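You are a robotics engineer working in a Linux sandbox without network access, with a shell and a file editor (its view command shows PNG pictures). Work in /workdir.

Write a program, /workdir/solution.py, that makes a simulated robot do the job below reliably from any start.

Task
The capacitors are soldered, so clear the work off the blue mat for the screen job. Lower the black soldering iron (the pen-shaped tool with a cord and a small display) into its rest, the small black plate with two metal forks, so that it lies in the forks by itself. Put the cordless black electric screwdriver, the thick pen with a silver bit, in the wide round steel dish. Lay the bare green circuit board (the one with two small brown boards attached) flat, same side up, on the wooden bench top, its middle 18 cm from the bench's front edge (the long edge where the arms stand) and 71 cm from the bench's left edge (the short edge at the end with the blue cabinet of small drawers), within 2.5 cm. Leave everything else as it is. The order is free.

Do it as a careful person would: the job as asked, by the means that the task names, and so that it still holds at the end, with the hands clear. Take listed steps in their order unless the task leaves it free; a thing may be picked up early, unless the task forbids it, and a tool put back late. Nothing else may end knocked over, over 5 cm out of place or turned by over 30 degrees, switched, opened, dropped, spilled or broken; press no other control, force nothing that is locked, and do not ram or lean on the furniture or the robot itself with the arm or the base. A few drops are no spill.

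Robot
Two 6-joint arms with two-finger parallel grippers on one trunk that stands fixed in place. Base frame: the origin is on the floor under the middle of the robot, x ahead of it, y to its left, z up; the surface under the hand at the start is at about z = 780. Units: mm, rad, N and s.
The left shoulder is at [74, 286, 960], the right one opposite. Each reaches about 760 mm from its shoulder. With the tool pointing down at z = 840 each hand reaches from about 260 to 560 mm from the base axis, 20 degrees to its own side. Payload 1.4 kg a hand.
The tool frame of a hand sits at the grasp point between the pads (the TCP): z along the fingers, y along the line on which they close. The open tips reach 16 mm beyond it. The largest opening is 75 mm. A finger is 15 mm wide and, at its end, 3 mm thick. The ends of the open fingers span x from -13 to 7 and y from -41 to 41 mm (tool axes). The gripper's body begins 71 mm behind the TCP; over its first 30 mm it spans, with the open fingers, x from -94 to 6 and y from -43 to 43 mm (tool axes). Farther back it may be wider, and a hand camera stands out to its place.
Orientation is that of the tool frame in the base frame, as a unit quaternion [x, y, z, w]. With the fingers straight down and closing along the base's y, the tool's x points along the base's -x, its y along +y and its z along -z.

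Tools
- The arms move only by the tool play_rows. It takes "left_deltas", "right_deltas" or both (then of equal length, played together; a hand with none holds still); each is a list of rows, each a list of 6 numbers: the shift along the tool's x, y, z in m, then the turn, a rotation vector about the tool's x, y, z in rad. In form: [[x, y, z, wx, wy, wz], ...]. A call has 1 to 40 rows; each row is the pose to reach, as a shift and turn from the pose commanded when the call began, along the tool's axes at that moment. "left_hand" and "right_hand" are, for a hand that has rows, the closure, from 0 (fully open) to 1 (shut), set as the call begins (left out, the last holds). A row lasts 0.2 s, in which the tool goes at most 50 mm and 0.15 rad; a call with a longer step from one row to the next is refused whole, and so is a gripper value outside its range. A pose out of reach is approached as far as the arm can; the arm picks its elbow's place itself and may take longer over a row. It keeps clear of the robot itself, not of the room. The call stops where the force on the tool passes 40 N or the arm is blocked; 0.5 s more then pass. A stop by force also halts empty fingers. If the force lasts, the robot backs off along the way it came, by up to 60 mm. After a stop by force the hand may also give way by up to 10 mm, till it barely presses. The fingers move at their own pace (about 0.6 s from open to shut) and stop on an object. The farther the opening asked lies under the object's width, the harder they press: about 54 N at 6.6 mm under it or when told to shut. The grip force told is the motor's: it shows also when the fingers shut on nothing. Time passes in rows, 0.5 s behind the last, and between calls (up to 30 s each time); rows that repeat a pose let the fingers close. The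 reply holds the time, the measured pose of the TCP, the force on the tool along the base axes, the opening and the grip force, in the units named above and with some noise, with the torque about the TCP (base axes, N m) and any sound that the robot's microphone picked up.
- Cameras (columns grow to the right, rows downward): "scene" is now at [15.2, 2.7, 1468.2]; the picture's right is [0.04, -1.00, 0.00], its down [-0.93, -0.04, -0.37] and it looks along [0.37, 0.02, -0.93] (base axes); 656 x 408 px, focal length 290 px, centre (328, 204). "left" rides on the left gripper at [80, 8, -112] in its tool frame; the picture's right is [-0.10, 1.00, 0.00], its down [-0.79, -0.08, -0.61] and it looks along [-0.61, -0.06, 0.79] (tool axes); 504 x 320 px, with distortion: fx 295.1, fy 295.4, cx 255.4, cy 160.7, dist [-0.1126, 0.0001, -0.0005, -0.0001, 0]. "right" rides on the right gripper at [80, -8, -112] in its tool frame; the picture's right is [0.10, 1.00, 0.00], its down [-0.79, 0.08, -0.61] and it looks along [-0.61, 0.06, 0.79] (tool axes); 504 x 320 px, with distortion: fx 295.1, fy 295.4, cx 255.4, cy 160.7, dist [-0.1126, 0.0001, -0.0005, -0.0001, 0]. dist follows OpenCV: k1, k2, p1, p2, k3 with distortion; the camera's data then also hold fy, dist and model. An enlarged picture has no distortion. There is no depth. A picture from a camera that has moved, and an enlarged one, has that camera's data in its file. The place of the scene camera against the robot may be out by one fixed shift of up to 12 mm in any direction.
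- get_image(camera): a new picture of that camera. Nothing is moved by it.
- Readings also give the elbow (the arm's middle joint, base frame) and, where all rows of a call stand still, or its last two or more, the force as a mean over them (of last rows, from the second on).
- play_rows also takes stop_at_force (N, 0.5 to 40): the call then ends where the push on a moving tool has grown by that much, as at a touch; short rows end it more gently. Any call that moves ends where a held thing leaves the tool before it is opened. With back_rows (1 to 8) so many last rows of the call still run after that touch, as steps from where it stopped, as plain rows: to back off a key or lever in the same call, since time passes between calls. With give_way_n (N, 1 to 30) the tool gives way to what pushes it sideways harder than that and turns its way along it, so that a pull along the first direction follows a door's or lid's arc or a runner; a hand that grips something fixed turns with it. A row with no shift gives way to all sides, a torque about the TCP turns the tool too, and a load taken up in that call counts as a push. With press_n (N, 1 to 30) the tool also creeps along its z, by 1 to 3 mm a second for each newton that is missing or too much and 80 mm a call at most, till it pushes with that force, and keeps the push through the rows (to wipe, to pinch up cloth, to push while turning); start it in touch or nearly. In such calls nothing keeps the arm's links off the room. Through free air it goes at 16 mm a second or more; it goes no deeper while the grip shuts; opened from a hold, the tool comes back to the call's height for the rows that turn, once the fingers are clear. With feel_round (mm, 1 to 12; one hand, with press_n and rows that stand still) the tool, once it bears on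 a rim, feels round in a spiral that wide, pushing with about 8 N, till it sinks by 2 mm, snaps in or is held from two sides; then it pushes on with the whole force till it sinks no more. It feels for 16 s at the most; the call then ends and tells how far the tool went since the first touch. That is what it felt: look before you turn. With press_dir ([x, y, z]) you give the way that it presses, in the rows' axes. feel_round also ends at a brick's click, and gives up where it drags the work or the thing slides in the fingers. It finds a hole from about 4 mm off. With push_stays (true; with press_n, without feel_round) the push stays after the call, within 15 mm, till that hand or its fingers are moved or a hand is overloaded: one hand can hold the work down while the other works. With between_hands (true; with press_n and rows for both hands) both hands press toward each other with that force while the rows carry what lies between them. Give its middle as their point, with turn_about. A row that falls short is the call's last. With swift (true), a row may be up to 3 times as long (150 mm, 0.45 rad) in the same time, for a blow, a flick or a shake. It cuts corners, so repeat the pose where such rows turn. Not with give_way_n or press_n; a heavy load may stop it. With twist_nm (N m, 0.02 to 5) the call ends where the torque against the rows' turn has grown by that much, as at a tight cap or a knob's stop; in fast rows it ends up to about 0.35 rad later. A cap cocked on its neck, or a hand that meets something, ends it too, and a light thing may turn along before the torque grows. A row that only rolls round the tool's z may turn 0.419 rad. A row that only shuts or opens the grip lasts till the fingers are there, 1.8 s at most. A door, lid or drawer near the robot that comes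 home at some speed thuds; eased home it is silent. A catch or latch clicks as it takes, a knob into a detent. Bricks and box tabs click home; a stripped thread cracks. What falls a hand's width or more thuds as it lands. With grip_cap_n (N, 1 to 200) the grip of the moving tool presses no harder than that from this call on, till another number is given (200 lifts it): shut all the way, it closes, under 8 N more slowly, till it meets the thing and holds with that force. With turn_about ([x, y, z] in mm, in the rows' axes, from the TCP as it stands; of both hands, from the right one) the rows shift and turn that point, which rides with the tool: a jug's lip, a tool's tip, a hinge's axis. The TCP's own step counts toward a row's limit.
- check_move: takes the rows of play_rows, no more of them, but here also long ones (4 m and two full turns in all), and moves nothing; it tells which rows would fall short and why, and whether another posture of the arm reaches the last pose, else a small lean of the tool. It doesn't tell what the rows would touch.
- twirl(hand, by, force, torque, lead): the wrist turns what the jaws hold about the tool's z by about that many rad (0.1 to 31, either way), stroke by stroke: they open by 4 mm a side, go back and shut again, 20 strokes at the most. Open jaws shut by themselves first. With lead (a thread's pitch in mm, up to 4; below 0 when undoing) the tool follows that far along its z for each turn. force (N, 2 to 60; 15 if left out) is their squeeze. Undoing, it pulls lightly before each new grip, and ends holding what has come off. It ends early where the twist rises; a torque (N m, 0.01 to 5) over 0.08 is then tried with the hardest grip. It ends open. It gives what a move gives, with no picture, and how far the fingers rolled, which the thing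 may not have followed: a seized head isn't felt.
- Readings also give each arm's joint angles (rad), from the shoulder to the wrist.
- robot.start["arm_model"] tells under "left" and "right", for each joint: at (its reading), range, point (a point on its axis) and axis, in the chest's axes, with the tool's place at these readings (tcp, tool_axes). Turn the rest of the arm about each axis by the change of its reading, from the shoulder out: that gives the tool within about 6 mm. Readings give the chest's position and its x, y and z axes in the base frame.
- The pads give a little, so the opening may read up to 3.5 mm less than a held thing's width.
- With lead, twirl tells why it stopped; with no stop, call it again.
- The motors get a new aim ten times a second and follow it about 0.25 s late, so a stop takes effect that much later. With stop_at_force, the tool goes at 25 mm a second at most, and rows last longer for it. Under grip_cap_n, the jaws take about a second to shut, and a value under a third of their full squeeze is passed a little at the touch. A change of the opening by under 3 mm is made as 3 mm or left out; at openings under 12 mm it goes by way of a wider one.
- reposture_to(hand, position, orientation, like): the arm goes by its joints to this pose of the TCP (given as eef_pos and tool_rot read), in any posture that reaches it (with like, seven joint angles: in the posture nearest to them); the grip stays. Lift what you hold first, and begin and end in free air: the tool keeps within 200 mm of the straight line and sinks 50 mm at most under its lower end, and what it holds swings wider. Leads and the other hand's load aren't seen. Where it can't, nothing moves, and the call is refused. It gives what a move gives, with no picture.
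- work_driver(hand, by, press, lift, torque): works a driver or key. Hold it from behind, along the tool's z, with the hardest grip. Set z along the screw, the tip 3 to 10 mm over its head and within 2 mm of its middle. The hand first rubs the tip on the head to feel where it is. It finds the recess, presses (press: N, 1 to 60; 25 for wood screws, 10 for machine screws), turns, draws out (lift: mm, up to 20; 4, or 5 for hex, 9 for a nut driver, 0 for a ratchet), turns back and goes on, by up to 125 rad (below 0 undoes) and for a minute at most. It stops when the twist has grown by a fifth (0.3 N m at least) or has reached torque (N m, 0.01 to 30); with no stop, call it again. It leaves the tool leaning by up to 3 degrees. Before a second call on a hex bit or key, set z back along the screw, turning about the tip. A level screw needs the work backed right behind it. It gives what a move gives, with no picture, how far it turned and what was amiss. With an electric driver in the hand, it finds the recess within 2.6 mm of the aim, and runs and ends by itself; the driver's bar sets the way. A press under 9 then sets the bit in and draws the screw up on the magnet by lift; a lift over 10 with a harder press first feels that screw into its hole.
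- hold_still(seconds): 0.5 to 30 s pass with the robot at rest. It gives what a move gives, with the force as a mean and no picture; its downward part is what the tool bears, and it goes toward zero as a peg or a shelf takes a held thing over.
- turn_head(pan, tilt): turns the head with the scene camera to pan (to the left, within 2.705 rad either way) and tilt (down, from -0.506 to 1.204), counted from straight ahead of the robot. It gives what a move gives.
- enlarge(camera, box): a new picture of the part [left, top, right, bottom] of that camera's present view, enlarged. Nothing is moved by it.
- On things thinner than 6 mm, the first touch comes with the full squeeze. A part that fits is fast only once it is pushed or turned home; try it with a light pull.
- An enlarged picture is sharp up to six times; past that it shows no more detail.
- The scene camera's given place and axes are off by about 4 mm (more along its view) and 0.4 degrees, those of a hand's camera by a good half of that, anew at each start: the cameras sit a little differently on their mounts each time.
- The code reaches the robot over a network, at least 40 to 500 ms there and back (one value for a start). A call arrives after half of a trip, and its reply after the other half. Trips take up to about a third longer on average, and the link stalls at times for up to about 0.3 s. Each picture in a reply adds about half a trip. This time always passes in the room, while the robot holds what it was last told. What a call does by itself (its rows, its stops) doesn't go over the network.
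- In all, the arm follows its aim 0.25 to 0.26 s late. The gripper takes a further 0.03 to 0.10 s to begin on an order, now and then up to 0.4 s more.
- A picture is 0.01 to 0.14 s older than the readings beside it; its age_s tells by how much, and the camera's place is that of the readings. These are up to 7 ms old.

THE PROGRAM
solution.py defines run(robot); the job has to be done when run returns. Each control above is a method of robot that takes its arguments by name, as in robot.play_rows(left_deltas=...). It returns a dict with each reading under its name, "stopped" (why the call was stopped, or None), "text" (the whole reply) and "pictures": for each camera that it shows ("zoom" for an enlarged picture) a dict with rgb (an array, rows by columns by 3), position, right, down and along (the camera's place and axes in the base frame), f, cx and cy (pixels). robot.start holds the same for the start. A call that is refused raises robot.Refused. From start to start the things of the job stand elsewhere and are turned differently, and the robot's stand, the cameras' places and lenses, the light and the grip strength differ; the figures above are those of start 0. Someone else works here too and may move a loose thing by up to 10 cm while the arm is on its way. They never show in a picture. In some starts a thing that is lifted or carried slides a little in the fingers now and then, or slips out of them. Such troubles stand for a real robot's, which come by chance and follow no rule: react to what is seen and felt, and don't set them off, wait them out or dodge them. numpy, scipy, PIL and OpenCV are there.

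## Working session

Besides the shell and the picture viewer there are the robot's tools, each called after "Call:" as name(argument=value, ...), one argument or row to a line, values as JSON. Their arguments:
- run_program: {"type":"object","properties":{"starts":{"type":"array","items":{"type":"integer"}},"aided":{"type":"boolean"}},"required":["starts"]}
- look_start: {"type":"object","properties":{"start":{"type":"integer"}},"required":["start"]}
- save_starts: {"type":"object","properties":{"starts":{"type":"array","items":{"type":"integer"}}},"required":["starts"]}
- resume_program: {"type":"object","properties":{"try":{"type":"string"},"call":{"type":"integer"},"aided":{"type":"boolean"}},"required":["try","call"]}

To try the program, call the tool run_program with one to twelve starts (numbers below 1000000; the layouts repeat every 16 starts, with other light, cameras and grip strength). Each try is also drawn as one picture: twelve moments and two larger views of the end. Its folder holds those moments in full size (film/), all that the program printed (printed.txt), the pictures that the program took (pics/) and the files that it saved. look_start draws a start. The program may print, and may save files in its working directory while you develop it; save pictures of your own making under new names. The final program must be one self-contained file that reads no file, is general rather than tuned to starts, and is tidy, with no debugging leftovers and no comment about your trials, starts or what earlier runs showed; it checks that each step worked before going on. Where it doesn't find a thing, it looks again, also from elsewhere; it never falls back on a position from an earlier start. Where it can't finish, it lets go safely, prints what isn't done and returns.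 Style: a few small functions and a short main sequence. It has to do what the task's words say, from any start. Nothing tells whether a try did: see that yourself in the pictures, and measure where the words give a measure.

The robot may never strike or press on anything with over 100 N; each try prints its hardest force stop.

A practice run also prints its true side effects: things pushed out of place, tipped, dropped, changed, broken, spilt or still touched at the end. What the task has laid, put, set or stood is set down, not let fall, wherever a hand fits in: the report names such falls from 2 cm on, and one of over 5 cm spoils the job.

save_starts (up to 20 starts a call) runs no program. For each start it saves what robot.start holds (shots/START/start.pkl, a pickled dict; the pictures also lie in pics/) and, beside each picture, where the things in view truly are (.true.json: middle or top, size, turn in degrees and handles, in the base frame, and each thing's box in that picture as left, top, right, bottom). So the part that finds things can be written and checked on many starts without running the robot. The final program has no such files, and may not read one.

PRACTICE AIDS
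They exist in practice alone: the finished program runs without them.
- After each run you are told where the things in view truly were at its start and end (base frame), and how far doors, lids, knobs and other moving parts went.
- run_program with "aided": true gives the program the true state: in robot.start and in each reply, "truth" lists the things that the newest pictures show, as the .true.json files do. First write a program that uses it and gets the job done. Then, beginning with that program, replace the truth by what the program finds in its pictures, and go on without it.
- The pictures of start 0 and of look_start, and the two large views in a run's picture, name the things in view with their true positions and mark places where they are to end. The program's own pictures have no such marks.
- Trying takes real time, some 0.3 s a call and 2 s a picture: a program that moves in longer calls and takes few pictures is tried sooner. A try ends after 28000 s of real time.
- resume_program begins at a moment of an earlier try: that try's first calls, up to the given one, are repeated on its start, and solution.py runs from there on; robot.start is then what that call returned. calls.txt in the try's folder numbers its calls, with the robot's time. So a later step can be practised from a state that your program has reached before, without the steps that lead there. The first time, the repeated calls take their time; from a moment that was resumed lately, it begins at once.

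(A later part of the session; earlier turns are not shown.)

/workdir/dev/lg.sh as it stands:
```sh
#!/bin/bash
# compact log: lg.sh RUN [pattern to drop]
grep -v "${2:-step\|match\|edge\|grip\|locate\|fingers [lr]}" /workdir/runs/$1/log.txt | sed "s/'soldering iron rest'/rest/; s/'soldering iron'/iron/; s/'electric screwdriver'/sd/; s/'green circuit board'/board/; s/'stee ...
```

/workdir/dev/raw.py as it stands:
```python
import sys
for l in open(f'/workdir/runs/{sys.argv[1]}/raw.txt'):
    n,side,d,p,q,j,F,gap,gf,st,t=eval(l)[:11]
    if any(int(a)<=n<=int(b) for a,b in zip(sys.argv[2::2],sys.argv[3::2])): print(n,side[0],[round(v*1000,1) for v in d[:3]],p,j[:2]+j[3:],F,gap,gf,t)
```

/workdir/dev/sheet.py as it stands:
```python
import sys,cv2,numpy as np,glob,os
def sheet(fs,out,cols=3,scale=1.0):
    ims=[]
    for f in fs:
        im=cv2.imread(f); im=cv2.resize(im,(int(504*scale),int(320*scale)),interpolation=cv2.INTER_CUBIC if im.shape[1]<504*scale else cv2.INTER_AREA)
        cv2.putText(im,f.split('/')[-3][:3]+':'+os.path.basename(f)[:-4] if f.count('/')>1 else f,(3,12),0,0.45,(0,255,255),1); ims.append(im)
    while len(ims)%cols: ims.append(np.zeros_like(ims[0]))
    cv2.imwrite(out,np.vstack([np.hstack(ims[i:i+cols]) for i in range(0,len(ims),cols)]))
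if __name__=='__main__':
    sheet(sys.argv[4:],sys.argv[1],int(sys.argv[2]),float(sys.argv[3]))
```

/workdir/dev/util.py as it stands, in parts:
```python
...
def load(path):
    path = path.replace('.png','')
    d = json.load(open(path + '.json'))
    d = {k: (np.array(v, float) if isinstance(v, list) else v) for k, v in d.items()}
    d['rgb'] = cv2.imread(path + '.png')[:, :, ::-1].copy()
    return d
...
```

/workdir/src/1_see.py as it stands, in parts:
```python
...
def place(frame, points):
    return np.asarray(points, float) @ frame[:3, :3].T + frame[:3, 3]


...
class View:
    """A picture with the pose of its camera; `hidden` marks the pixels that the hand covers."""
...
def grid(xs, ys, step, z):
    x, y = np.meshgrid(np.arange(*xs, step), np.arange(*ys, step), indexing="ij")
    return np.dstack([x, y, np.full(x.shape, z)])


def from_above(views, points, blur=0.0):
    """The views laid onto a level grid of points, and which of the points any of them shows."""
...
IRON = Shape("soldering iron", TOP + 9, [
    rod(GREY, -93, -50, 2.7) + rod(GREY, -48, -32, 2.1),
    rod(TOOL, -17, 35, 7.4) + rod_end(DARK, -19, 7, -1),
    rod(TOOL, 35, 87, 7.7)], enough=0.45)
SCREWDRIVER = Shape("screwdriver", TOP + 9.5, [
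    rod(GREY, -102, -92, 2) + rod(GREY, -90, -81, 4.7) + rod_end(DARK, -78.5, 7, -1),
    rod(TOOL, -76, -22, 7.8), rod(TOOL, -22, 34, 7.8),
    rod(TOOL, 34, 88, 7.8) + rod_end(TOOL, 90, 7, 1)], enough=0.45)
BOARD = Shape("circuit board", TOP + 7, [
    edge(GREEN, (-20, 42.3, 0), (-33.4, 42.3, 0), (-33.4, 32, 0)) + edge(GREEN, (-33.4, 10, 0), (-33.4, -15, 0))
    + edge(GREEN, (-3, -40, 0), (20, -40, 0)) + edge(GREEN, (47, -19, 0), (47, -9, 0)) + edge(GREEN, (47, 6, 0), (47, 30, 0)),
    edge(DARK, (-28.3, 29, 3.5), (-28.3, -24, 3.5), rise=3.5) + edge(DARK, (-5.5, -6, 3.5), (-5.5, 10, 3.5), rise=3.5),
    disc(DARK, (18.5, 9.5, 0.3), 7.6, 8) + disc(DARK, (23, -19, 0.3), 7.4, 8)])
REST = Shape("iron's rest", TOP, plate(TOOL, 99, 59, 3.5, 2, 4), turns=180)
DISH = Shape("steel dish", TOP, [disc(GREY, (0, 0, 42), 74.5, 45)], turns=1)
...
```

Call:
run_program(
  starts=[6,10,2,5,8,13],
  aided=true,
)

```text
start 6: the program ran to its end; ended at 348 s after 240 calls; force stops 0; side effects: none; picture: runs/012_start6/film.png
truly, at the start (base frame, mm): soldering iron middle [569.0, -100.0, 797.0], turned -89.0 degrees; soldering iron cradle top [460.0, -220.0, 806.0], turned -90.0 degrees; electric screwdriver middle [602.0, -124.0, 790.0], turned -135.0 degrees; steel parts dish middle [305.0, -57.0, 801.0], turned -98.0 degrees; green circuit board middle [610.0, 37.0, 789.0], turned -55.0 degrees; workbench front strip top [355.0, 0.0, 780.0], turned -90.0 degrees; soldering iron rest middle [460.0, -220.0, 802.0], turned -90.0 degrees; brown power board middle [541.0, 65.0, 792.0], turned to -0.0 degrees (shut -12.0, open 35.0); four-wire ribbon middle [558.0, 71.0, 788.0], turned to 0.0 degrees (shut -35.0, open 5.0); brown headphone board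 middle [570.0, 102.0, 786.0], turned to 0.0 degrees (shut -30.0, open 30.0); tester key middle [545.0, 266.0, 807.0], slid to -0.0 (shut 0.0, open 2.0); wire nippers middle [632.0, -155.0, 786.0], turned -90.0 degrees; tester spring contact middle [526.0, 315.0, 790.0], slid to -0.0 (shut 0.0, open 2.0); nippers handle middle [648.0, -191.0, 788.0], turned to -0.0 degrees (shut 0.0, open 21.0); parts tester middle [564.0, 290.0, 793.0], turned -90.0 degrees; narrow sorting mat middle [660.0, -276.0, 782.0], turned -90.0 degrees
truly, at the end (base frame, mm): soldering iron middle [461.0, -194.0, 812.0], turned -91.0 degrees; soldering iron cradle top [460.0, -220.0, 806.0], turned -90.0 degrees; electric screwdriver middle [324.0, -39.0, 821.0], turned -135.0 degrees; steel parts dish middle [305.0, -57.0, 801.0], turned -98.0 degrees; green circuit board middle [397.0, 143.0, 787.0], turned -55.0 degrees; workbench front strip top [355.0, 0.0, 780.0], turned -90.0 degrees; old 10 F capacitor c9 middle [305.0, 197.0, 789.0], turned -50.0 degrees; old 100 F capacitor c10 middle [335.0, 203.0, 784.0], turned -64.0 degrees; old 100 F capacitor c11 middle [338.0, 196.0, 783.0], turned -66.0 degrees; brown headphone board middle [361.0, 209.0, 784.0], turned to 8.7 degrees (shut -30.0, open 30.0); iron temperature key middle [460.0, -269.0, 817.0], slid to -0.0 (shut 0.0, open 1.0); old 100 F capacitor c8 middle [322.0, 178.0, 792.0], turned -50.0 degrees; brown power board middle [328.0, 172.0, 790.0], turned to 0.0 degrees (shut -12.0, open 35.0); solder wire dispenser middle [526.0, 444.0, 788.0], turned -87.0 degrees; four-wire ribbon middle [348.0, 178.0, 786.0], turned to -5.3 degrees (shut -35.0, open 5.0); old 33 F capacitor c7 middle [331.0, 167.0, 790.0], turned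 -50.0 degrees
truly, parts that move: brown power board turns from -12 (shut) to 35 (open) degrees: -0 at the start, -0 to -0 on the way, 0 at the end; four-wire ribbon turns from -35 (shut) to 5 (open) degrees: 0 at the start, -5.3 to 0 on the way, -5.3 at the end; brown headphone board turns from -30 (shut) to 30 (open) degrees: 0 at the start, 0 to 8.7 on the way, 8.7 at the end; tester key slides from 0 (shut) to 2 (open) mm: -0 at the start, -0 to -0 on the way, -0 at the end; tester spring contact slides from 0 (shut) to 2 (open) mm: -0 at the start, -0 to -0 on the way, -0 at the end; nippers handle turns from 0 (shut) to 21 (open) degrees: -0 at the start, -0 to -0 on the way, -0 at the end; handheld battery drawer slides from 0 (shut) to 58 (open) mm: 0.1 at the start, 0.1 to 0.1 on the way, 0.1 at the end; volume wheel turns from 0 (shut) to 240 (open) degrees: -0 at the start, -0 to -0 on the way, 0 at the end
The screwdriver is not moved yet: the fingers met something on their way down.

start 10: the program ran to its end; ended at 602 s after 423 calls; force stops 0; side effects: none; picture: runs/012_start10/film.png
truly, at the start (base frame, mm): soldering iron middle [519.0, -50.0, 797.0], turned -89.0 degrees; soldering iron cradle top [410.0, -170.0, 806.0], turned -90.0 degrees; electric screwdriver middle [552.0, -74.0, 790.0], turned -135.0 degrees; steel parts dish middle [263.0, -50.0, 801.0], turned -173.0 degrees; green circuit board middle [560.0, 87.0, 789.0], turned -55.0 degrees; workbench front strip top [305.0, 50.0, 780.0], turned -90.0 degrees; soldering iron rest middle [410.0, -170.0, 802.0], turned -90.0 degrees; brown power board middle [491.0, 115.0, 792.0], turned to -0.0 degrees (shut -12.0, open 35.0); four-wire ribbon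 middle [508.0, 121.0, 788.0], turned to 0.0 degrees (shut -35.0, open 5.0); brown headphone board middle [520.0, 152.0, 786.0], turned to 0.0 degrees (shut -30.0, open 30.0); wire nippers middle [582.0, -105.0, 786.0], turned -90.0 degrees; nippers handle middle [598.0, -141.0, 788.0], turned to -0.0 degrees (shut 0.0, open 21.0); tester key middle [495.0, 316.0, 807.0], slid to -0.0 (shut 0.0, open 2.0); narrow sorting mat middle [610.0, -226.0, 782.0], turned -90.0 degrees; volume wheel middle [591.0, 108.0, 790.0], turned to -0.0 degrees (shut 0.0, open 240.0); tester spring contact middle [476.0, 365.0, 790.0], slid to -0.0 (shut 0.0, open 2.0)
truly, at the end (base frame, mm): soldering iron middle [411.0, -140.0, 812.0], turned -91.0 degrees; soldering iron cradle top [410.0, -170.0, 806.0], turned -90.0 degrees; electric screwdriver middle [552.0, -74.0, 790.0], turned -135.0 degrees; steel parts dish middle [263.0, -50.0, 801.0], turned -173.0 degrees; green circuit board middle [364.0, 194.0, 787.0], turned -53.0 degrees; workbench front strip top [305.0, 50.0, 780.0], turned -90.0 degrees; old 10 F capacitor c9 middle [271.0, 245.0, 789.0], turned -48.0 degrees; old 100 F capacitor c10 middle [303.0, 254.0, 785.0], turned -92.0 degrees; old 100 F capacitor c11 middle [306.0, 246.0, 785.0], turned -89.0 degrees; brown headphone board middle [328.0, 258.0, 784.0], turned to 5.9 degrees (shut -30.0, open 30.0); old 100 F capacitor c8 middle [288.0, 226.0, 792.0], turned -48.0 degrees; brown power board middle [294.0, 220.0, 790.0], turned to -0.7 degrees (shut -12.0, open 35.0); solder wire dispenser middle [476.0, 494.0, 788.0], turned -87.0 degrees; four-wire ribbon middle [314.0, 228.0, 786.0], turned to -7.4 degrees (shut -35.0, open 5.0); old 33 F capacitor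 c7 middle [298.0, 215.0, 790.0], turned -48.0 degrees; tweezers leg middle [463.0, 692.0, 783.0], turned to -0.0 degrees (shut 0.0, open 4.0)
truly, parts that move: brown power board turns from -12 (shut) to 35 (open) degrees: -0 at the start, -0.7 to -0 on the way, -0.7 at the end; four-wire ribbon turns from -35 (shut) to 5 (open) degrees: 0 at the start, -7.4 to 0 on the way, -7.4 at the end; brown headphone board turns from -30 (shut) to 30 (open) degrees: 0 at the start, -1 to 5.9 on the way, 5.9 at the end; nippers handle turns from 0 (shut) to 21 (open) degrees: -0 at the start, -0 to -0 on the way, -0 at the end; tester key slides from 0 (shut) to 2 (open) mm: -0 at the start, -0 to -0 on the way, -0 at the end; volume wheel turns from 0 (shut) to 240 (open) degrees: -0 at the start, -0 to -0 on the way, 0 at the end; tester spring contact slides from 0 (shut) to 2 (open) mm: -0 at the start, -0 to -0 on the way, -0 at the end; handheld battery drawer slides from 0 (shut) to 58 (open) mm: 0.1 at the start, 0.1 to 0.1 on the way, 0.1 at the end
The soldering iron is not moved yet: the move was stopped (stopped in row 5 (right hand): the held thing left the tool; the commanded pose is now the measured one).
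The soldering iron is not moved yet: the move was stopped (stopped in row 5 (right hand): the held thing left the tool; the commanded pose is now the measured one).
The screwdriver is not moved yet: the fingers met something on their way down.
The screwdriver is not moved yet: the fingers met something on their way down.
The screwdriver is not moved yet: the fingers met something on their way down.
The screwdriver is not moved yet: the fingers met something on their way down.
The screwdriver is not moved yet: the fingers met something on their way down.
The screwdriver is not moved yet: the fingers met something on their way down.
The screwdriver is not moved yet: the fingers met something on their way down.
Not done: the screwdriver is not in its place.

start 2: the program ran to its end; ended at 260 s after 149 calls; force stops 0; side effects: none; picture: runs/012_start2/film.png
truly, at the start (base frame, mm): soldering iron middle [519.0, -50.0, 797.0], turned -89.0 degrees; soldering iron cradle top [410.0, -170.0, 806.0], turned -90.0 degrees; electric screwdriver middle [552.0, -74.0, 790.0], turned -135.0 degrees; steel parts dish middle [259.0, -62.0, 801.0], turned 135.0 degrees; green circuit board middle [560.0, 87.0, 789.0], turned -55.0 degrees; workbench front strip top [305.0, 50.0, 780.0], turned -90.0 degrees; soldering iron rest middle [410.0, -170.0, 802.0], turned -90.0 degrees; brown power board middle [491.0, 115.0, 792.0], turned to -0.0 degrees (shut -12.0, open 35.0); four-wire ribbon middle [508.0, 121.0, 788.0], turned to 0.0 degrees (shut -35.0, open 5.0); wire nippers middle [582.0, -105.0, 786.0], turned -90.0 degrees; brown headphone board middle [520.0, 152.0, 786.0], turned to 0.0 degrees (shut -30.0, open 30.0); nippers handle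 middle [598.0, -141.0, 788.0], turned to -0.0 degrees (shut 0.0, open 21.0); tester key middle [495.0, 316.0, 807.0], slid to -0.0 (shut 0.0, open 2.0); narrow sorting mat middle [610.0, -226.0, 782.0], turned -90.0 degrees; volume wheel middle [591.0, 108.0, 790.0], turned to -0.0 degrees (shut 0.0, open 240.0); tester spring contact middle [476.0, 365.0, 790.0], slid to -0.0 (shut 0.0, open 2.0)
truly, at the end (base frame, mm): soldering iron middle [519.0, -50.0, 797.0], turned -89.0 degrees; soldering iron cradle top [410.0, -170.0, 806.0], turned -90.0 degrees; electric screwdriver middle [552.0, -74.0, 790.0], turned -135.0 degrees; steel parts dish middle [259.0, -62.0, 801.0], turned 135.0 degrees; green circuit board middle [560.0, 87.0, 789.0], turned -55.0 degrees; workbench front strip top [305.0, 50.0, 780.0], turned -90.0 degrees; solder wire dispenser middle [476.0, 494.0, 788.0], turned -87.0 degrees; tester spring contact middle [476.0, 365.0, 790.0], slid to -0.0 (shut 0.0, open 2.0); tweezers leg middle [463.0, 692.0, 783.0], turned to -0.0 degrees (shut 0.0, open 4.0); tweezers middle [468.0, 681.0, 783.0], turned -86.0 degrees; case screw middle [486.0, -360.0, 782.0], turned 180.0 degrees; handheld back shell middle [540.0, -500.0, 803.0], turned -90.0 degrees; tester key middle [495.0, 316.0, 807.0], slid to -0.0 (shut 0.0, open 2.0)
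truly, parts that move: brown power board turns from -12 (shut) to 35 (open) degrees: -0 at the start, -0 to -0 on the way, -0 at the end; four-wire ribbon turns from -35 (shut) to 5 (open) degrees: 0 at the start, 0 to 0 on the way, 0 at the end; brown headphone board turns from -30 (shut) to 30 (open) degrees: 0 at the start, 0 to 0 on the way, 0 at the end; nippers handle turns from 0 (shut) to 21 (open) degrees: -0 at the start, -0 to -0 on the way, -0 at the end; tester key slides from 0 (shut) to 2 (open) mm: -0 at the start, -0 to -0 on the way, -0 at the end; volume wheel turns from 0 (shut) to 240 (open) degrees: -0 at the start, -0 to -0 on the way, -0 at the end; tester spring contact slides from 0 (shut) to 2 (open) mm: -0 at the start, -0 to -0 on the way, -0 at the end; handheld battery drawer slides from 0 (shut) to 58 (open) mm: 0.1 at the start, 0.1 to 0.1 on the way, 0.1 at the end
The circuit board is not moved yet: it is not where it was seen.
The circuit board is not moved yet: it is not where it was seen.
The circuit board is not moved yet: it is not where it was seen.
The circuit board is not moved yet: it is not where it was seen.
The circuit board is not moved yet: it is not where it was seen.
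The circuit board is not moved yet: it is not where it was seen.
The circuit board is not moved yet: it is not where it was seen.
Not done: the circuit board is not in its place.
Not done: the soldering iron is not in its place.
Not done: the screwdriver is not in its place.

start 5: the program ran to its end; ended at 541 s after 341 calls; force stops 0; side effects: none; picture: runs/012_start5/film.png
truly, at the start (base frame, mm): soldering iron middle [519.0, 0.0, 797.0], turned -89.0 degrees; soldering iron cradle top [410.0, -120.0, 806.0], turned -90.0 degrees; electric screwdriver middle [552.0, -24.0, 790.0], turned -135.0 degrees; steel parts dish middle [314.0, 65.0, 801.0], turned 174.0 degrees; green circuit board middle [560.0, 137.0, 789.0], turned -55.0 degrees; workbench front strip top [305.0, 100.0, 780.0], turned -90.0 degrees; soldering iron rest middle [410.0, -120.0, 802.0], turned -90.0 degrees; brown power board middle [491.0, 165.0, 792.0], turned to -0.0 degrees (shut -12.0, open 35.0); four-wire ribbon middle [508.0, 171.0, 788.0], turned to 0.0 degrees (shut -35.0, open 5.0); brown headphone board middle [520.0, 202.0, 786.0], turned to 0.0 degrees (shut -30.0, open 30.0); tester key middle [495.0, 366.0, 807.0], slid to -0.0 (shut 0.0, open 2.0); volume wheel middle [591.0, 158.0, 790.0], turned to -0.0 degrees (shut 0.0, open 240.0); tester spring contact middle [476.0, 415.0, 790.0], slid to -0.0 (shut 0.0, open 2.0); wire nippers middle [582.0, -55.0, 786.0], turned -90.0 degrees; parts tester middle [514.0, 390.0, 793.0], turned -90.0 degrees; large silicone mat middle [622.0, 104.0, 783.0], turned -90.0 degrees
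truly, at the end (base frame, mm): soldering iron middle [412.0, -94.0, 812.0], turned -90.0 degrees; soldering iron cradle top [410.0, -120.0, 806.0], turned -90.0 degrees; electric screwdriver middle [552.0, -24.0, 790.0], turned -135.0 degrees; steel parts dish middle [314.0, 65.0, 801.0], turned 174.0 degrees; green circuit board middle [359.0, 243.0, 787.0], turned -55.0 degrees; workbench front strip top [305.0, 100.0, 780.0], turned -90.0 degrees; old 10 F capacitor c9 middle [268.0, 296.0, 789.0], turned -50.0 degrees; old 100 F capacitor c10 middle [298.0, 305.0, 785.0], turned -76.0 degrees; old 100 F capacitor c11 middle [300.0, 297.0, 785.0], turned -78.0 degrees; old 100 F capacitor c8 middle [284.0, 278.0, 792.0], turned -50.0 degrees; brown headphone board middle [323.0, 308.0, 784.0], turned to 0.4 degrees (shut -30.0, open 30.0); brown power board middle [290.0, 271.0, 790.0], turned to -0.0 degrees (shut -12.0, open 35.0); old 33 F capacitor c7 middle [294.0, 266.0, 790.0], turned -50.0 degrees; four-wire ribbon middle [309.0, 278.0, 786.0], turned to -4.1 degrees (shut -35.0, open 5.0); solder wire dispenser middle [476.0, 544.0, 788.0], turned -87.0 degrees; old 10 F capacitor c4 middle [329.0, 222.0, 786.0], turned -55.0 degrees
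truly, parts that move: brown power board turns from -12 (shut) to 35 (open) degrees: -0 at the start, -0 to -0 on the way, -0 at the end; four-wire ribbon turns from -35 (shut) to 5 (open) degrees: 0 at the start, -4.1 to 0 on the way, -4.1 at the end; brown headphone board turns from -30 (shut) to 30 (open) degrees: 0 at the start, 0 to 0.5 on the way, 0.4 at the end; tester key slides from 0 (shut) to 2 (open) mm: -0 at the start, -0 to -0 on the way, -0 at the end; volume wheel turns from 0 (shut) to 240 (open) degrees: -0 at the start, -0 to -0 on the way, 0 at the end; tester spring contact slides from 0 (shut) to 2 (open) mm: -0 at the start, -0 to -0 on the way, -0 at the end; handheld battery drawer slides from 0 (shut) to 58 (open) mm: 0.1 at the start, 0.1 to 0.1 on the way, 0.1 at the end; desoldering gun switch turns from -12 (shut) to 12 (open) degrees: -12 at the start, -12 to -12 on the way, -12 at the end
The screwdriver is not moved yet: the fingers met something on their way down.
The screwdriver is not moved yet: the fingers met something on their way down.
The screwdriver is not moved yet: the fingers met something on their way down.
The screwdriver is not moved yet: the fingers met something on their way down.
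The screwdriver is not moved yet: the fingers met something on their way down.
The screwdriver is not moved yet: the fingers met something on their way down.
The screwdriver is not moved yet: the fingers met something on their way down.
Not done: the screwdriver is not in its place.

start 8: the program ran to its end; ended at 556 s after 391 calls; force stops 0; side effects: none; picture: runs/012_start8/film.png
truly, at the start (base frame, mm): soldering iron middle [519.0, 0.0, 797.0], turned -89.0 degrees; soldering iron cradle top [410.0, -120.0, 806.0], turned -90.0 degrees; electric screwdriver middle [552.0, -24.0, 790.0], turned -135.0 degrees; steel parts dish middle [251.0, -79.0, 801.0], turned -160.0 degrees; green circuit board middle [560.0, 137.0, 789.0], turned -55.0 degrees; workbench front strip top [305.0, 100.0, 780.0], turned -90.0 degrees; soldering iron rest middle [410.0, -120.0, 802.0], turned -90.0 degrees; brown power board middle [491.0, 165.0, 792.0], turned to -0.0 degrees (shut -12.0, open 35.0); four-wire ribbon middle [508.0, 171.0, 788.0], turned to 0.0 degrees (shut -35.0, open 5.0); brown headphone board middle [520.0, 202.0, 786.0], turned to 0.0 degrees (shut -30.0, open 30.0); wire nippers middle [582.0, -55.0, 786.0], turned -90.0 degrees; nippers handle middle [598.0, -91.0, 788.0], turned to -0.0 degrees (shut 0.0, open 21.0); volume wheel middle [591.0, 158.0, 790.0], turned to -0.0 degrees (shut 0.0, open 240.0); tester key middle [495.0, 366.0, 807.0], slid to -0.0 (shut 0.0, open 2.0); narrow sorting mat middle [610.0, -176.0, 782.0], turned -90.0 degrees; large silicone mat middle [622.0, 104.0, 783.0], turned -90.0 degrees
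truly, at the end (base frame, mm): soldering iron middle [411.0, -92.0, 812.0], turned -90.0 degrees; soldering iron cradle top [410.0, -120.0, 806.0], turned -90.0 degrees; electric screwdriver middle [552.0, -24.0, 790.0], turned -135.0 degrees; steel parts dish middle [251.0, -79.0, 801.0], turned -160.0 degrees; green circuit board middle [361.0, 243.0, 787.0], turned -56.0 degrees; workbench front strip top [305.0, 100.0, 780.0], turned -90.0 degrees; old 10 F capacitor c9 middle [271.0, 297.0, 789.0], turned -50.0 degrees; old 100 F capacitor c10 middle [298.0, 304.0, 785.0], turned -74.0 degrees; old 100 F capacitor c11 middle [300.0, 297.0, 785.0], turned -73.0 degrees; old 100 F capacitor c8 middle [287.0, 278.0, 792.0], turned -50.0 degrees; brown headphone board middle [323.0, 309.0, 784.0], turned to -0.0 degrees (shut -30.0, open 30.0); brown power board middle [293.0, 272.0, 790.0], turned to -0.0 degrees (shut -12.0, open 35.0); old 33 F capacitor c7 middle [297.0, 267.0, 790.0], turned -50.0 degrees; four-wire ribbon middle [311.0, 278.0, 786.0], turned to -0.3 degrees (shut -35.0, open 5.0); solder wire dispenser middle [476.0, 544.0, 788.0], turned -87.0 degrees; old 10 F capacitor c4 middle [332.0, 223.0, 786.0], turned -56.0 degrees
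truly, parts that move: brown power board turns from -12 (shut) to 35 (open) degrees: -0 at the start, -0 to -0 on the way, -0 at the end; four-wire ribbon turns from -35 (shut) to 5 (open) degrees: 0 at the start, -0.3 to 0.3 on the way, -0.3 at the end; brown headphone board turns from -30 (shut) to 30 (open) degrees: 0 at the start, 0 to 0 on the way, -0 at the end; nippers handle turns from 0 (shut) to 21 (open) degrees: -0 at the start, -0 to -0 on the way, -0 at the end; volume wheel turns from 0 (shut) to 240 (open) degrees: -0 at the start, -0 to -0 on the way, 0 at the end; tester key slides from 0 (shut) to 2 (open) mm: -0 at the start, -0 to -0 on the way, -0 at the end; handheld battery drawer slides from 0 (shut) to 58 (open) mm: 0.1 at the start, 0.1 to 0.1 on the way, 0.1 at the end; tester spring contact slides from 0 (shut) to 2 (open) mm: -0 at the start, -0 to -0 on the way, -0 at the end
The screwdriver is not moved yet: the fingers met something on their way down.
The screwdriver is not moved yet: the fingers met something on their way down.
The screwdriver is not moved yet: the fingers met something on their way down.
The screwdriver is not moved yet: the fingers met something on their way down.
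The screwdriver is not moved yet: the fingers met something on their way down.
The screwdriver is not moved yet: the fingers met something on their way down.
The screwdriver is not moved yet: the fingers met something on their way down.
Not done: the screwdriver is not in its place.

start 13: the program ran to its end; ended at 498 s after 336 calls; force stops 0; side effects: none; picture: runs/012_start13/film.png
truly, at the start (base frame, mm): soldering iron middle [519.0, -100.0, 797.0], turned -89.0 degrees; soldering iron cradle top [410.0, -220.0, 806.0], turned -90.0 degrees; electric screwdriver middle [552.0, -124.0, 790.0], turned -135.0 degrees; steel parts dish middle [260.0, -73.0, 801.0], turned -20.0 degrees; green circuit board middle [560.0, 37.0, 789.0], turned -55.0 degrees; workbench front strip top [305.0, 0.0, 780.0], turned -90.0 degrees; soldering iron rest middle [410.0, -220.0, 802.0], turned -90.0 degrees; brown power board middle [491.0, 65.0, 792.0], turned to -0.0 degrees (shut -12.0, open 35.0); four-wire ribbon middle [508.0, 71.0, 788.0], turned to 0.0 degrees (shut -35.0, open 5.0); wire nippers middle [582.0, -155.0, 786.0], turned -90.0 degrees; brown headphone board middle [520.0, 102.0, 786.0], turned to 0.0 degrees (shut -30.0, open 30.0); nippers handle middle [598.0, -191.0, 788.0], turned to -0.0 degrees (shut 0.0, open 21.0); narrow sorting mat middle [610.0, -276.0, 782.0], turned -90.0 degrees; tester key middle [495.0, 266.0, 807.0], slid to -0.0 (shut 0.0, open 2.0); handheld battery drawer middle [540.0, -482.0, 788.0], slid to 0.1 (shut 0.0, open 58.0); volume wheel middle [591.0, 58.0, 790.0], turned to -0.0 degrees (shut 0.0, open 240.0)
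truly, at the end (base frame, mm): soldering iron middle [411.0, -193.0, 812.0], turned -90.0 degrees; soldering iron cradle top [410.0, -220.0, 806.0], turned -90.0 degrees; electric screwdriver middle [279.0, -54.0, 821.0], turned -134.0 degrees; steel parts dish middle [260.0, -73.0, 801.0], turned -20.0 degrees; green circuit board middle [363.0, 137.0, 787.0], turned -54.0 degrees; workbench front strip top [305.0, 0.0, 780.0], turned -90.0 degrees; solder wire dispenser middle [476.0, 444.0, 788.0], turned -87.0 degrees; iron temperature key middle [411.0, -268.0, 817.0], slid to -0.0 (shut 0.0, open 1.0); tweezers leg middle [463.0, 642.0, 783.0], turned to -0.0 degrees (shut 0.0, open 4.0); tweezers middle [468.0, 631.0, 783.0], turned -86.0 degrees; brown headphone board middle [325.0, 203.0, 784.0], turned to 14.3 degrees (shut -30.0, open 30.0); case screw middle [486.0, -410.0, 782.0], turned 180.0 degrees; brown power board middle [294.0, 164.0, 790.0], turned to -0.8 degrees (shut -12.0, open 35.0); iron heat key middle [411.0, -217.0, 817.0], slid to -0.0 (shut 0.0, open 1.0); four-wire ribbon middle [313.0, 171.0, 786.0], turned to -5.6 degrees (shut -35.0, open 5.0); soldering iron rest middle [410.0, -220.0, 802.0], turned -90.0 degrees
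truly, parts that move: brown power board turns from -12 (shut) to 35 (open) degrees: -0 at the start, -0.8 to -0 on the way, -0.8 at the end; four-wire ribbon turns from -35 (shut) to 5 (open) degrees: 0 at the start, -5.6 to 0.2 on the way, -5.6 at the end; brown headphone board turns from -30 (shut) to 30 (open) degrees: 0 at the start, 0 to 14.3 on the way, 14.3 at the end; nippers handle turns from 0 (shut) to 21 (open) degrees: -0 at the start, -0 to -0 on the way, -0 at the end; tester key slides from 0 (shut) to 2 (open) mm: -0 at the start, -0 to -0 on the way, -0 at the end; handheld battery drawer slides from 0 (shut) to 58 (open) mm: 0.1 at the start, 0 to 0.1 on the way, 0 at the end; volume wheel turns from 0 (shut) to 240 (open) degrees: -0 at the start, -0 to -0 on the way, 0 at the end; tester spring contact slides from 0 (shut) to 2 (open) mm: -0 at the start, -0 to -0 on the way, -0 at the end
The circuit board is not moved yet: the move was stopped (stopped in row 5 (right hand): the held thing left the tool; the commanded pose is now the measured one).
The screwdriver is not moved yet: the fingers met something on their way down.
The screwdriver is not moved yet: the fingers met something on their way down.
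The screwdriver is not moved yet: the fingers met something on their way down.
The screwdriver is not moved yet: the move was stopped (stopped in row 5 (right hand): the held thing left the tool; the commanded pose is now the measured one).
```

```bash
cd /workdir; bash dev/lg.sh 012_start5 "match\|edge\|fingers [lr]\|check" | awk '$1>=112 && $1<=165' | cut -c1-130; echo; bash dev/lg.sh 012_start2 "edge\|check" | head -42 | cut -c1-130
```

```text
112 choose right 0.36 180 22 0 [339. 76.4 821.2] -135.29
113 step [ 350. -320. 1000.] miss [-0.4 0.3 -0.6 0.1 0.2 -0.2] gap 28.00 
114 step [503.3 -85.6 873.3] miss [-0.1 -2.3 1.8 -0.2 0.1 -0.5] gap 28.00 
115 grip 32 -> 32.00
116 locate right [ 1. 2.6 -0.1 -0.2 0.4 0.4]
116 sight [554.7 -34.6 789.5] -136.06 1.27 0.63
118 choose right 0.36 180 22 0 [339.2 76.2 821.2] -136.06
119 step [517.5 -70.5 849.4] miss [ 1. 0.1 1.6 0.2 -0.2 0. ] gap 32.00 
120 step [524.7 -63.6 835. ] miss [ 1.2 0.3 2.2 0.2 -0.1 0. ] gap 32.00 
121 step [529.3 -59.1 825.7] miss [ 3.2 0.6 3.2 0.4 -0.8 -0.1] gap 32.00 
122 locate right [ 0.9 -0.1 -0. 0.1 0.5 0.1]
122 near [555.2 -35.1 789.5] -135.23 0.51
123 step [531.8 -58.3 821.2] miss [-0.7 -1.3 -1.2 -0.1 0.2 -0.2] gap 32.00 
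124 step [532.6 -58. 815.5] miss [ 0.5 0.2 1.7 0.1 -0.1 -0.1] gap 32.00 
125 step [533.6 -56.9 812.1] miss [ 1.4 -0.4 2.5 0.1 -0.1 -0.1] gap 32.00 
126 step [534.5 -55.9 809.4] miss [ 1.6 0.6 3.1 0.2 -0.4 -0.1] gap 32.00 
127 step [535.3 -55. 806.8] miss [ 0.3 -0.7 0.8 0.1 -0.1 -0.1] gap 32.00 
128 step [536.5 -53.7 803.1] miss [ 2.8 0.6 4.4 0.3 -0.5 -0.2] gap 32.00 
129 step [537.1 -53.1 801.3] miss [ 1.8 0.4 6.1 0.3 -0.5 -0. ] gap 32.00 
130 step [537.2 -53. 801.1] miss [ 2.1 -0. 5.9 0.1 -0.4 -0.1] gap 32.00 
131 step [539.2 -53. 807.1] miss [ 0.6 -0.7 0.7 0.1 -0.1 -0.1] gap 32.00 
132 grip 32 -> 32.00
133 step [538. -55.5 814.3] miss [ 0.4 -0.7 -5.8 -0.1 0.5 -0. ] gap 32.00 
134 step [533.3 -60. 831.1] miss [-1.6 -0.5 0. -0.1 0.4 -0.1] gap 32.00 
135 step [520.9 -58.6 881.1] miss [ 0.1 -1.2 -5.6 -0.2 0.5 0.1] gap 32.00 
137 step [ 350. -320. 1000.] miss [-0.1 1.2 -0.4 0.1 0.3 -0.3] gap 32.00 
138 step [ 150. -500. 1000.] miss [-1.4 1.1 1. -0.4 0.1 -0.1] gap 32.00 
138 TROUBLE the fingers met something on their way down
144 find circuit board [362.2 232.6 787. ] -56.31 0.97
144 find iron's rest [ 411.9 -129.5 780. ] 89.33 0.80
144 iron placed? [ 65.4 -4. -32. -6.6 -3.2 -32. ] 0.66
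144 DONE ['circuit board', iron]
144 find screwdriver [553.9 -35.5 789.5] -135.31 0.96
146 choose right 0.36 180 22 0 [339. 76.4 821.2] -135.31
147 step [ 350. -320. 1000.] miss [ 0.6 -0.4 -0.7 0.2 0.1 -0. ] gap 32.00 
148 step [503.3 -85.6 873.3] miss [ 0.6 0.1 1.3 0.2 -0.1 -0.2] gap 32.00 
149 grip 32 -> 32.00
150 locate right [ 0.2 -0.4 0.2 -0.1 0. -0. ]
150 sight [554.7 -34.7 789.3] -135.96 1.09 0.65
152 choose right 0.36 180 22 0 [339.2 76.2 821.2] -135.96
153 step [517.5 -70.8 849.1] miss [ 0.1 0. 1. 0.2 -0. 0. ] gap 32.00 
154 step [524.7 -63.8 834.7] miss [ 2.2 1.2 2. 0.3 -0.3 0. ] gap 32.00 
155 step [529.3 -59.3 825.4] miss [ 0.9 -0.6 1.3 0.3 -0.1 0.1] gap 32.00 
156 locate right [ 0.1 0.9 0.1 -0.1 0.4 0. ]
156 near [555.2 -35.1 789.3] -135.33 0.54
157 step [531.7 -58.4 820.9] miss [ 0.5 1.1 3.1 -0. -0.3 -0.1] gap 32.00 
158 step [533.2 -56.4 819.3] miss [ 0.2 -0.5 1.8 0.1 -0.2 -0.3] gap 32.00 
159 step [533.9 -55.8 816.2] miss [ 3.3 1.9 4.3 0.3 -0.5 -0. ] gap 32.00 
160 step [534.3 -55.5 814.4] miss [ 0.2 -0.8 0.3 -0. 0.1 -0.1] gap 32.00 
161 step [535.2 -54.6 810. ] miss [ 1.5 0.2 2. 0.1 -0.1 -0.1] gap 32.00 
162 step [535.9 -54. 806.7] miss [ 1.2 0.3 1.6 0.3 -0.4 -0. ] gap 32.00 
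163 step [536.7 -53.3 803. ] miss [ 0.6 -0.2 4.4 0.2 -0.3 0.1] gap 32.00 
164 step [536.9 -53.2 802.2] miss [ 0.6 -0.1 4.8 -0.2 0.1 0. ] gap 32.00 
165 step [537. -53.1 801.7] miss [ 0.9 -0.5 5.8 -0. 0.1 -0.1] gap 32.00 

 1 step [ 350. -320. 1000.] miss [-3.2 0. -2.9 -0. 0.8 -0.1] gap 75.00 
 2 step [ 150. -500. 1000.] miss [-2.3 0.1 -0.3 -0.5 0.3 0.1] gap 75.00 
 3 TRUTH {iron: ([519, -50, 797], -89, 10), sd: ([552, -74, 790], -135, 0), dish: ([259, -62, 801], 135, 0), board: ([560, 87, 789
 3 fingers right [ 0.4 -0.7 -5.4] 0.97
 4 step [ 350. 320. 1000.] miss [-0.4 1.2 -0.9 0.3 0.1 -0. ] gap 75.00 
 5 step [ 150. 500. 1000.] miss [-0.7 -0.7 0.8 0.5 -0. 0.2] gap 75.00 
 6 fingers left [ 0.3 -0.3 -4.9] 1.00
 12 mat [631.9 49.2 788.5] [ 0.3 -0.5] 0.85
 12 match 0.71 False
 12 locate right [ 5.6 2.9 1.6 1.6 -1. 0. ]
 12 match 0.79 False
 12 locate left [ 4.5 -5.8 1.4 -0.5 -1.2 1.4]
 12 find circuit board [565.1 87.8 787. ] -54.93 0.96
 15 spot [366.8 189.7] [ 189.9 -400. 185.7 398. ] [444. 900.9 758. 901. ]
 17 choose left 0.36 0 25 0 [366.8 189.7 785. ] -54.93
 18 step [ 350. 320. 1000.] miss [-0.8 -0.3 0. -0.3 0.2 0.3] gap 75.00 
 19 step [511.9 71.6 875.7] miss [ 0.7 0.1 1.1 -0.2 -0.3 0.1] gap 75.00 
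 20 grip 37 -> 36.20
 21 match 0.53 False
 21 locate left [ 1.1 0. -1.7 0.1 0.7 0.2]
 21 sight [565.1 87.5 787. ] -54.85 -0.00 0.48
 22 step [513.6 71.2 874. ] miss [ 0.7 0.5 0. 0. -0.1 0. ] gap 36.20 
 23 grip 37 -> 36.20
 24 step [512. 70. 880.4] miss [-0.1 2.3 -3.4 0.3 0.5 -0. ] gap 36.20 
 25 step [505.9 65.6 896.7] miss [-0.4 -1.3 0.5 -0.2 -0.2 0.3] gap 36.20 
 26 step [493.5 64. 946.7] miss [ 0.5 -0. -2.7 0.2 0.1 0.2] gap 36.20 
 28 step [ 350. 320. 1000.] miss [-1. 0. -0.7 0.1 0.1 -0.1] gap 36.20 
 29 step [ 150. 500. 1000.] miss [-1.9 -1.7 0.8 0.5 0.2 0.1] gap 36.20 
 29 TROUBLE it is not where it was seen
 35 DONE []
 35 find circuit board [565.1 87.8 787. ] -54.88 0.96
 37 choose left 0.36 0 22 0 [366.8 189.7 785. ] -54.88
 38 step [ 350. 320. 1000.] miss [-0.9 -1. -0.5 -0.5 0.1 -0.1] gap 36.20 
 39 step [515.7 74.4 878.3] miss [ 1.5 0.5 1.4 -0.4 -0.1 0.1] gap 36.20 
 40 grip 37 -> 36.20
 41 match 0.53 False
 41 locate left [ 0.4 -0.1 0.6 -0.1 0.1 0.1]
 41 sight [565.1 87.6 787. ] -54.83 -0.00 0.32
 42 step [516.9 74.4 880.1] miss [ 1.3 0.4 -0.7 -0.1 -0.1 0.2] gap 36.20 
 43 grip 37 -> 36.20
 44 step [516.1 73.4 885.9] miss [ 0.6 1.1 -1.2 -0. 0.2 0.2] gap 36.20 
 45 step [510.5 69.6 902.6] miss [-0.1 -0.9 -0.3 -0. 0.1 0. ] gap 36.20 
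```

```bash
cd /workdir; python3 dev/raw.py 012_start5 121 131 157 166; echo; python3 dev/raw.py 010_start8 110 120; ls runs/012_start5/show* | head -20; python3 dev/sheet.py v/a.png 2 0.8 runs/012_start5/show_*c122.jpg runs/012_start5/show_*c116.jpg runs/012_start2/show_00*.jpg runs/012_start2/show_02*.jpg
```

```text
121 r [-4.4, -0.6, 11.3] [532.3, -41.5, 830.1] [0.499, 0.986, 0.967, 0.813, 1.497, -0.265] [-0.4, -0.8, 1.3] 32.0 0.1 196.9
123 r [5.5, 1.7, 6.7] [530.4, -42.5, 821.2] [0.501, 1.002, 0.97, 0.81, 1.497, -0.278] [-3.0, -3.0, 0.9] 32.0 0.1 199.1
124 r [-3.3, -0.5, 3.6] [532.4, -40.6, 818.4] [0.501, 1.014, 0.962, 0.803, 1.496, -0.278] [-5.9, -2.5, -0.3] 32.0 0.1 200.4
125 r [-0.1, -0.4, 3.6] [534.3, -40.0, 815.9] [0.501, 1.025, 0.949, 0.803, 1.496, -0.278] [-5.8, -4.5, -0.7] 32.0 0.0 201.7
126 r [2.0, 1.3, 5.5] [535.4, -38.0, 813.8] [0.503, 1.028, 0.953, 0.789, 1.496, -0.278] [-0.9, -1.2, 1.5] 32.0 0.0 203.1
127 r [-1.8, -0.8, 0.2] [535.0, -38.3, 808.9] [0.503, 1.042, 0.946, 0.791, 1.496, -0.278] [-5.8, -3.7, -0.1] 32.0 0.0 204.2
128 r [-2.4, 0.3, 3.3] [538.6, -35.7, 808.8] [0.504, 1.054, 0.923, 0.791, 1.497, -0.276] [-4.4, -3.6, 1.4] 32.0 0.0 205.5
129 r [5.0, 2.6, 5.2] [538.2, -35.2, 808.7] [0.504, 1.054, 0.925, 0.789, 1.497, -0.278] [1.8, 0.3, 2.3] 32.0 0.0 206.8
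130 r [3.8, -2.2, 4.7] [538.5, -35.6, 808.4] [0.504, 1.059, 0.918, 0.796, 1.497, -0.276] [-2.5, -1.2, 3.5] 32.0 0.1 208.2
131 r [-10.7, -2.9, -15.0] [539.1, -36.3, 809.1] [0.503, 1.058, 0.915, 0.798, 1.497, -0.276] [2.9, 1.5, 0.6] 32.0 0.1 209.7
157 r [4.0, 0.1, 7.1] [531.2, -40.5, 825.1] [0.503, 0.984, 0.993, 0.787, 1.499, -0.274] [1.3, 0.6, 2.2] 32.0 0.0 252.1
158 r [-4.4, -1.0, -0.0] [532.5, -40.0, 822.1] [0.503, 0.998, 0.977, 0.791, 1.496, -0.274] [-6.8, -3.0, 0.9] 32.0 0.1 253.4
159 r [-3.7, -0.0, 2.0] [536.1, -37.0, 821.6] [0.504, 1.016, 0.949, 0.796, 1.496, -0.276] [-7.0, -4.4, -0.3] 32.0 0.1 254.7
160 r [7.2, 0.3, 5.3] [533.6, -39.4, 815.7] [0.501, 1.019, 0.963, 0.791, 1.496, -0.276] [-5.8, -2.6, 0.6] 32.0 0.1 256.1
161 r [-4.3, 0.0, 2.6] [535.8, -37.4, 813.0] [0.503, 1.031, 0.951, 0.785, 1.496, -0.276] [-6.3, -2.8, 0.2] 32.0 0.0 257.5
162 r [3.0, 0.9, 5.8] [536.3, -36.6, 809.3] [0.504, 1.033, 0.965, 0.764, 1.496, -0.276] [0.6, 1.6, 0.8] 32.0 0.1 258.8
163 r [1.1, 0.0, 3.9] [536.5, -36.5, 808.5] [0.504, 1.038, 0.958, 0.77, 1.496, -0.276] [-5.9, -4.8, 2.2] 32.0 0.1 260.1
164 r [3.2, 0.9, 5.9] [536.6, -36.2, 808.1] [0.506, 1.054, 0.927, 0.796, 1.497, -0.276] [-6.5, -3.8, 3.2] 32.0 0.0 261.5
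165 r [-4.9, -1.4, -9.0] [537.0, -36.5, 808.6] [0.504, 1.051, 0.93, 0.792, 1.499, -0.276] [-2.2, -1.9, 1.8] 32.0 0.0 263.0
166 r [-3.6, -2.1, -6.5] [537.8, -37.0, 809.9] [0.503, 1.051, 0.923, 0.798, 1.499, -0.276] [-1.4, -1.3, 0.0] 32.0 0.0 264.3

110 r [-2.5, -0.0, 10.6] [530.6, -40.1, 826.0] [0.492, 1.04, 0.876, 0.888, 1.466, -0.253] [-7.1, -4.1, -0.6] 32.0 0.0 192.6
112 r [-2.3, 4.4, -0.1] [528.7, -35.4, 822.3] [0.503, 1.042, 0.888, 0.874, 1.471, -0.239] [3.3, -0.3, 0.8] 32.0 0.1 194.9
113 r [-8.7, -3.1, 4.8] [537.3, -30.5, 826.7] [0.503, 1.056, 0.848, 0.867, 1.473, -0.239] [-7.0, -3.6, 0.3] 32.0 0.1 196.4
114 r [7.7, 2.6, -3.7] [529.9, -34.1, 817.1] [0.504, 1.058, 0.88, 0.866, 1.475, -0.239] [6.1, 3.1, -0.3] 32.0 0.1 197.7
115 r [8.8, -1.0, 16.2] [529.1, -34.5, 809.1] [0.504, 1.066, 0.892, 0.85, 1.475, -0.239] [1.7, 0.6, 0.7] 32.0 0.0 199.2
116 r [-2.4, -3.4, 5.1] [533.4, -34.2, 806.5] [0.501, 1.08, 0.878, 0.841, 1.475, -0.239] [-1.1, 0.5, 0.2] 32.0 0.0 200.6
117 r [3.8, -0.4, 5.9] [533.6, -34.8, 802.1] [0.499, 1.086, 0.887, 0.829, 1.468, -0.246] [6.8, 4.3, 4.4] 32.0 0.6 201.9
119 r [0.0, 0.0, -0.0] [533.5, -34.8, 802.0] [0.499, 1.086, 0.887, 0.829, 1.466, -0.246] [5.9, 4.1, 3.3] 32.0 0.0 203.3
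120 r [0.0, 0.0, 0.0] [533.0, -33.6, 802.0] [0.499, 1.075, 0.908, 0.81, 1.461, -0.244] [4.5, 1.5, 2.8] 15.4 32.3 206.2
runs/012_start5/show_00_c021.jpg
runs/012_start5/show_01_c027.jpg
runs/012_start5/show_02_c034.jpg
runs/012_start5/show_03_c040.jpg
runs/012_start5/show_04_c048.jpg
runs/012_start5/show_05_c054.jpg
runs/012_start5/show_06_c068.jpg
runs/012_start5/show_07_c074.jpg
runs/012_start5/show_08_c082.jpg
runs/012_start5/show_09_c088.jpg
runs/012_start5/show_10_c088.jpg
runs/012_start5/show_11_c096.jpg
runs/012_start5/show_12_c102.jpg
runs/012_start5/show_13_c116.jpg
runs/012_start5/show_14_c122.jpg
runs/012_start5/show_15_c136.jpg
runs/012_start5/show_16_c150.jpg
runs/012_start5/show_17_c156.jpg
runs/012_start5/show_18_c171.jpg
runs/012_start5/show_19_c185.jpg
```

View /workdir/v/a.png

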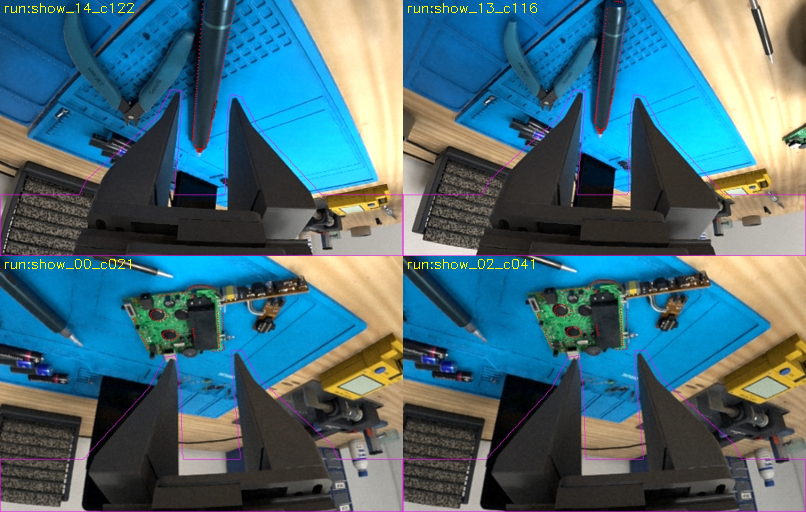

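```bash
cd /workdir; cat dev/t12.py | head -20; cat > dev/t13.py <<'EOF'
exec(open('/workdir/dev/off.py').read())
def load_view(fn):
    d=np.load(fn); v=View.__new__(View); v.rgb=d['rgb'].astype(np.float32); v.hidden=np.unpackbits(d['hidden'])[:v.rgb.shape[0]*v.rgb.shape[1]].reshape(v.rgb.shape[:2])
    v.camera,v.focal,v.centre,v.bend=d['camera'],d['focal'],d['centre'],float(d['bend']); return v,d['frames'],d['names']
if __name__=='__main__':
    ims=[]
    for fn in sys.argv[1:]:
        v,F,N=load_view(fn); f=F[0]; shape={s.name:s for s in (IRON,SCREWDRIVER,BOARD,DISH,REST)}[N[0]]
        k=4; pts=place(f,grid((-100,100),(-60,60),1/k,0.0))
        im,seen=from_above([v],pts); im=(im*np.where(seen,1,0.5)[...,None]).clip(0,255).astype(np.uint8)[:,:,::-1].copy()
        if shape is SCREWDRIVER:
            for sgn in(1,-1): cv2.rectangle(im,(int((60+sgn*16)*k),int((100+20-7.5)*k)),(int((60+sgn*19.5)*k),int((100+20+7.5)*k)),(0,0,255),1)
        else:
            for p in shape.points: cv2.circle(im,(int((60+p[1])*k),int((100+p[0])*k)),2,(0,0,255),-1)
        ims.append(im)
    cv2.imwrite('/workdir/v/a.png',np.hstack(ims))
EOF
python3 dev/t13.py runs/012_start5/view_13_c116.npz runs/012_start5/view_14_c122.npz runs/012_start2/view_00_c021.npz
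```

```text
exec(open('/workdir/dev/off.py').read())
import os
def load_view(f):
    d=np.load(f); v=View.__new__(View); v.rgb=d['rgb'].astype(np.float32); v.hidden=np.unpackbits(d['hidden'])[:v.rgb.shape[0]*v.rgb.shape[1]].reshape(v.rgb.shape[:2]).copy()
    v.camera,v.focal,v.centre,v.bend=d['camera'],d['focal'],d['centre'],float(d['bend']); return v,d['frames'],d['names']
def dataset():
    if os.path.exists('v/ds.pkl'): return pickle.load(open('v/ds.pkl','rb'))
    class R: pass
    out=[]
    for i in STARTS:
        V,T,o=calibrated(i); plan=Plan(V[:4]); r=R(); r.start=pickle.load(open(f'shots/{i}/start.pkl','rb')); arm=Arm(r,'right'); H=[]
        for k,f in enumerate(sorted(glob.glob(f'runs/005_start{i}/pics/*_right.png'))[2:]):
            p=load(f); arm.settle(camera_pose(p)@inverse(arm.given_mount),arm.joints_for(camera_pose(p)@inverse(arm.given_mount)) if arm.joints_for(camera_pose(p)@inverse(arm.given_mount)) is not None else arm.joints)
            arm.gap=75 if k==0 else 34
            v=arm.view(p); v.camera=camera_pose(p); ok=plan.locate(v); H.append(v if ok else None)
        out.append((i,V[:4],H,T,o))
    pickle.dump(out,open('v/ds.pkl','wb')); return out
def variant(name):
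    def c(rgb):
        r, g, b = np.moveaxis(rgb, -1, 0)
```

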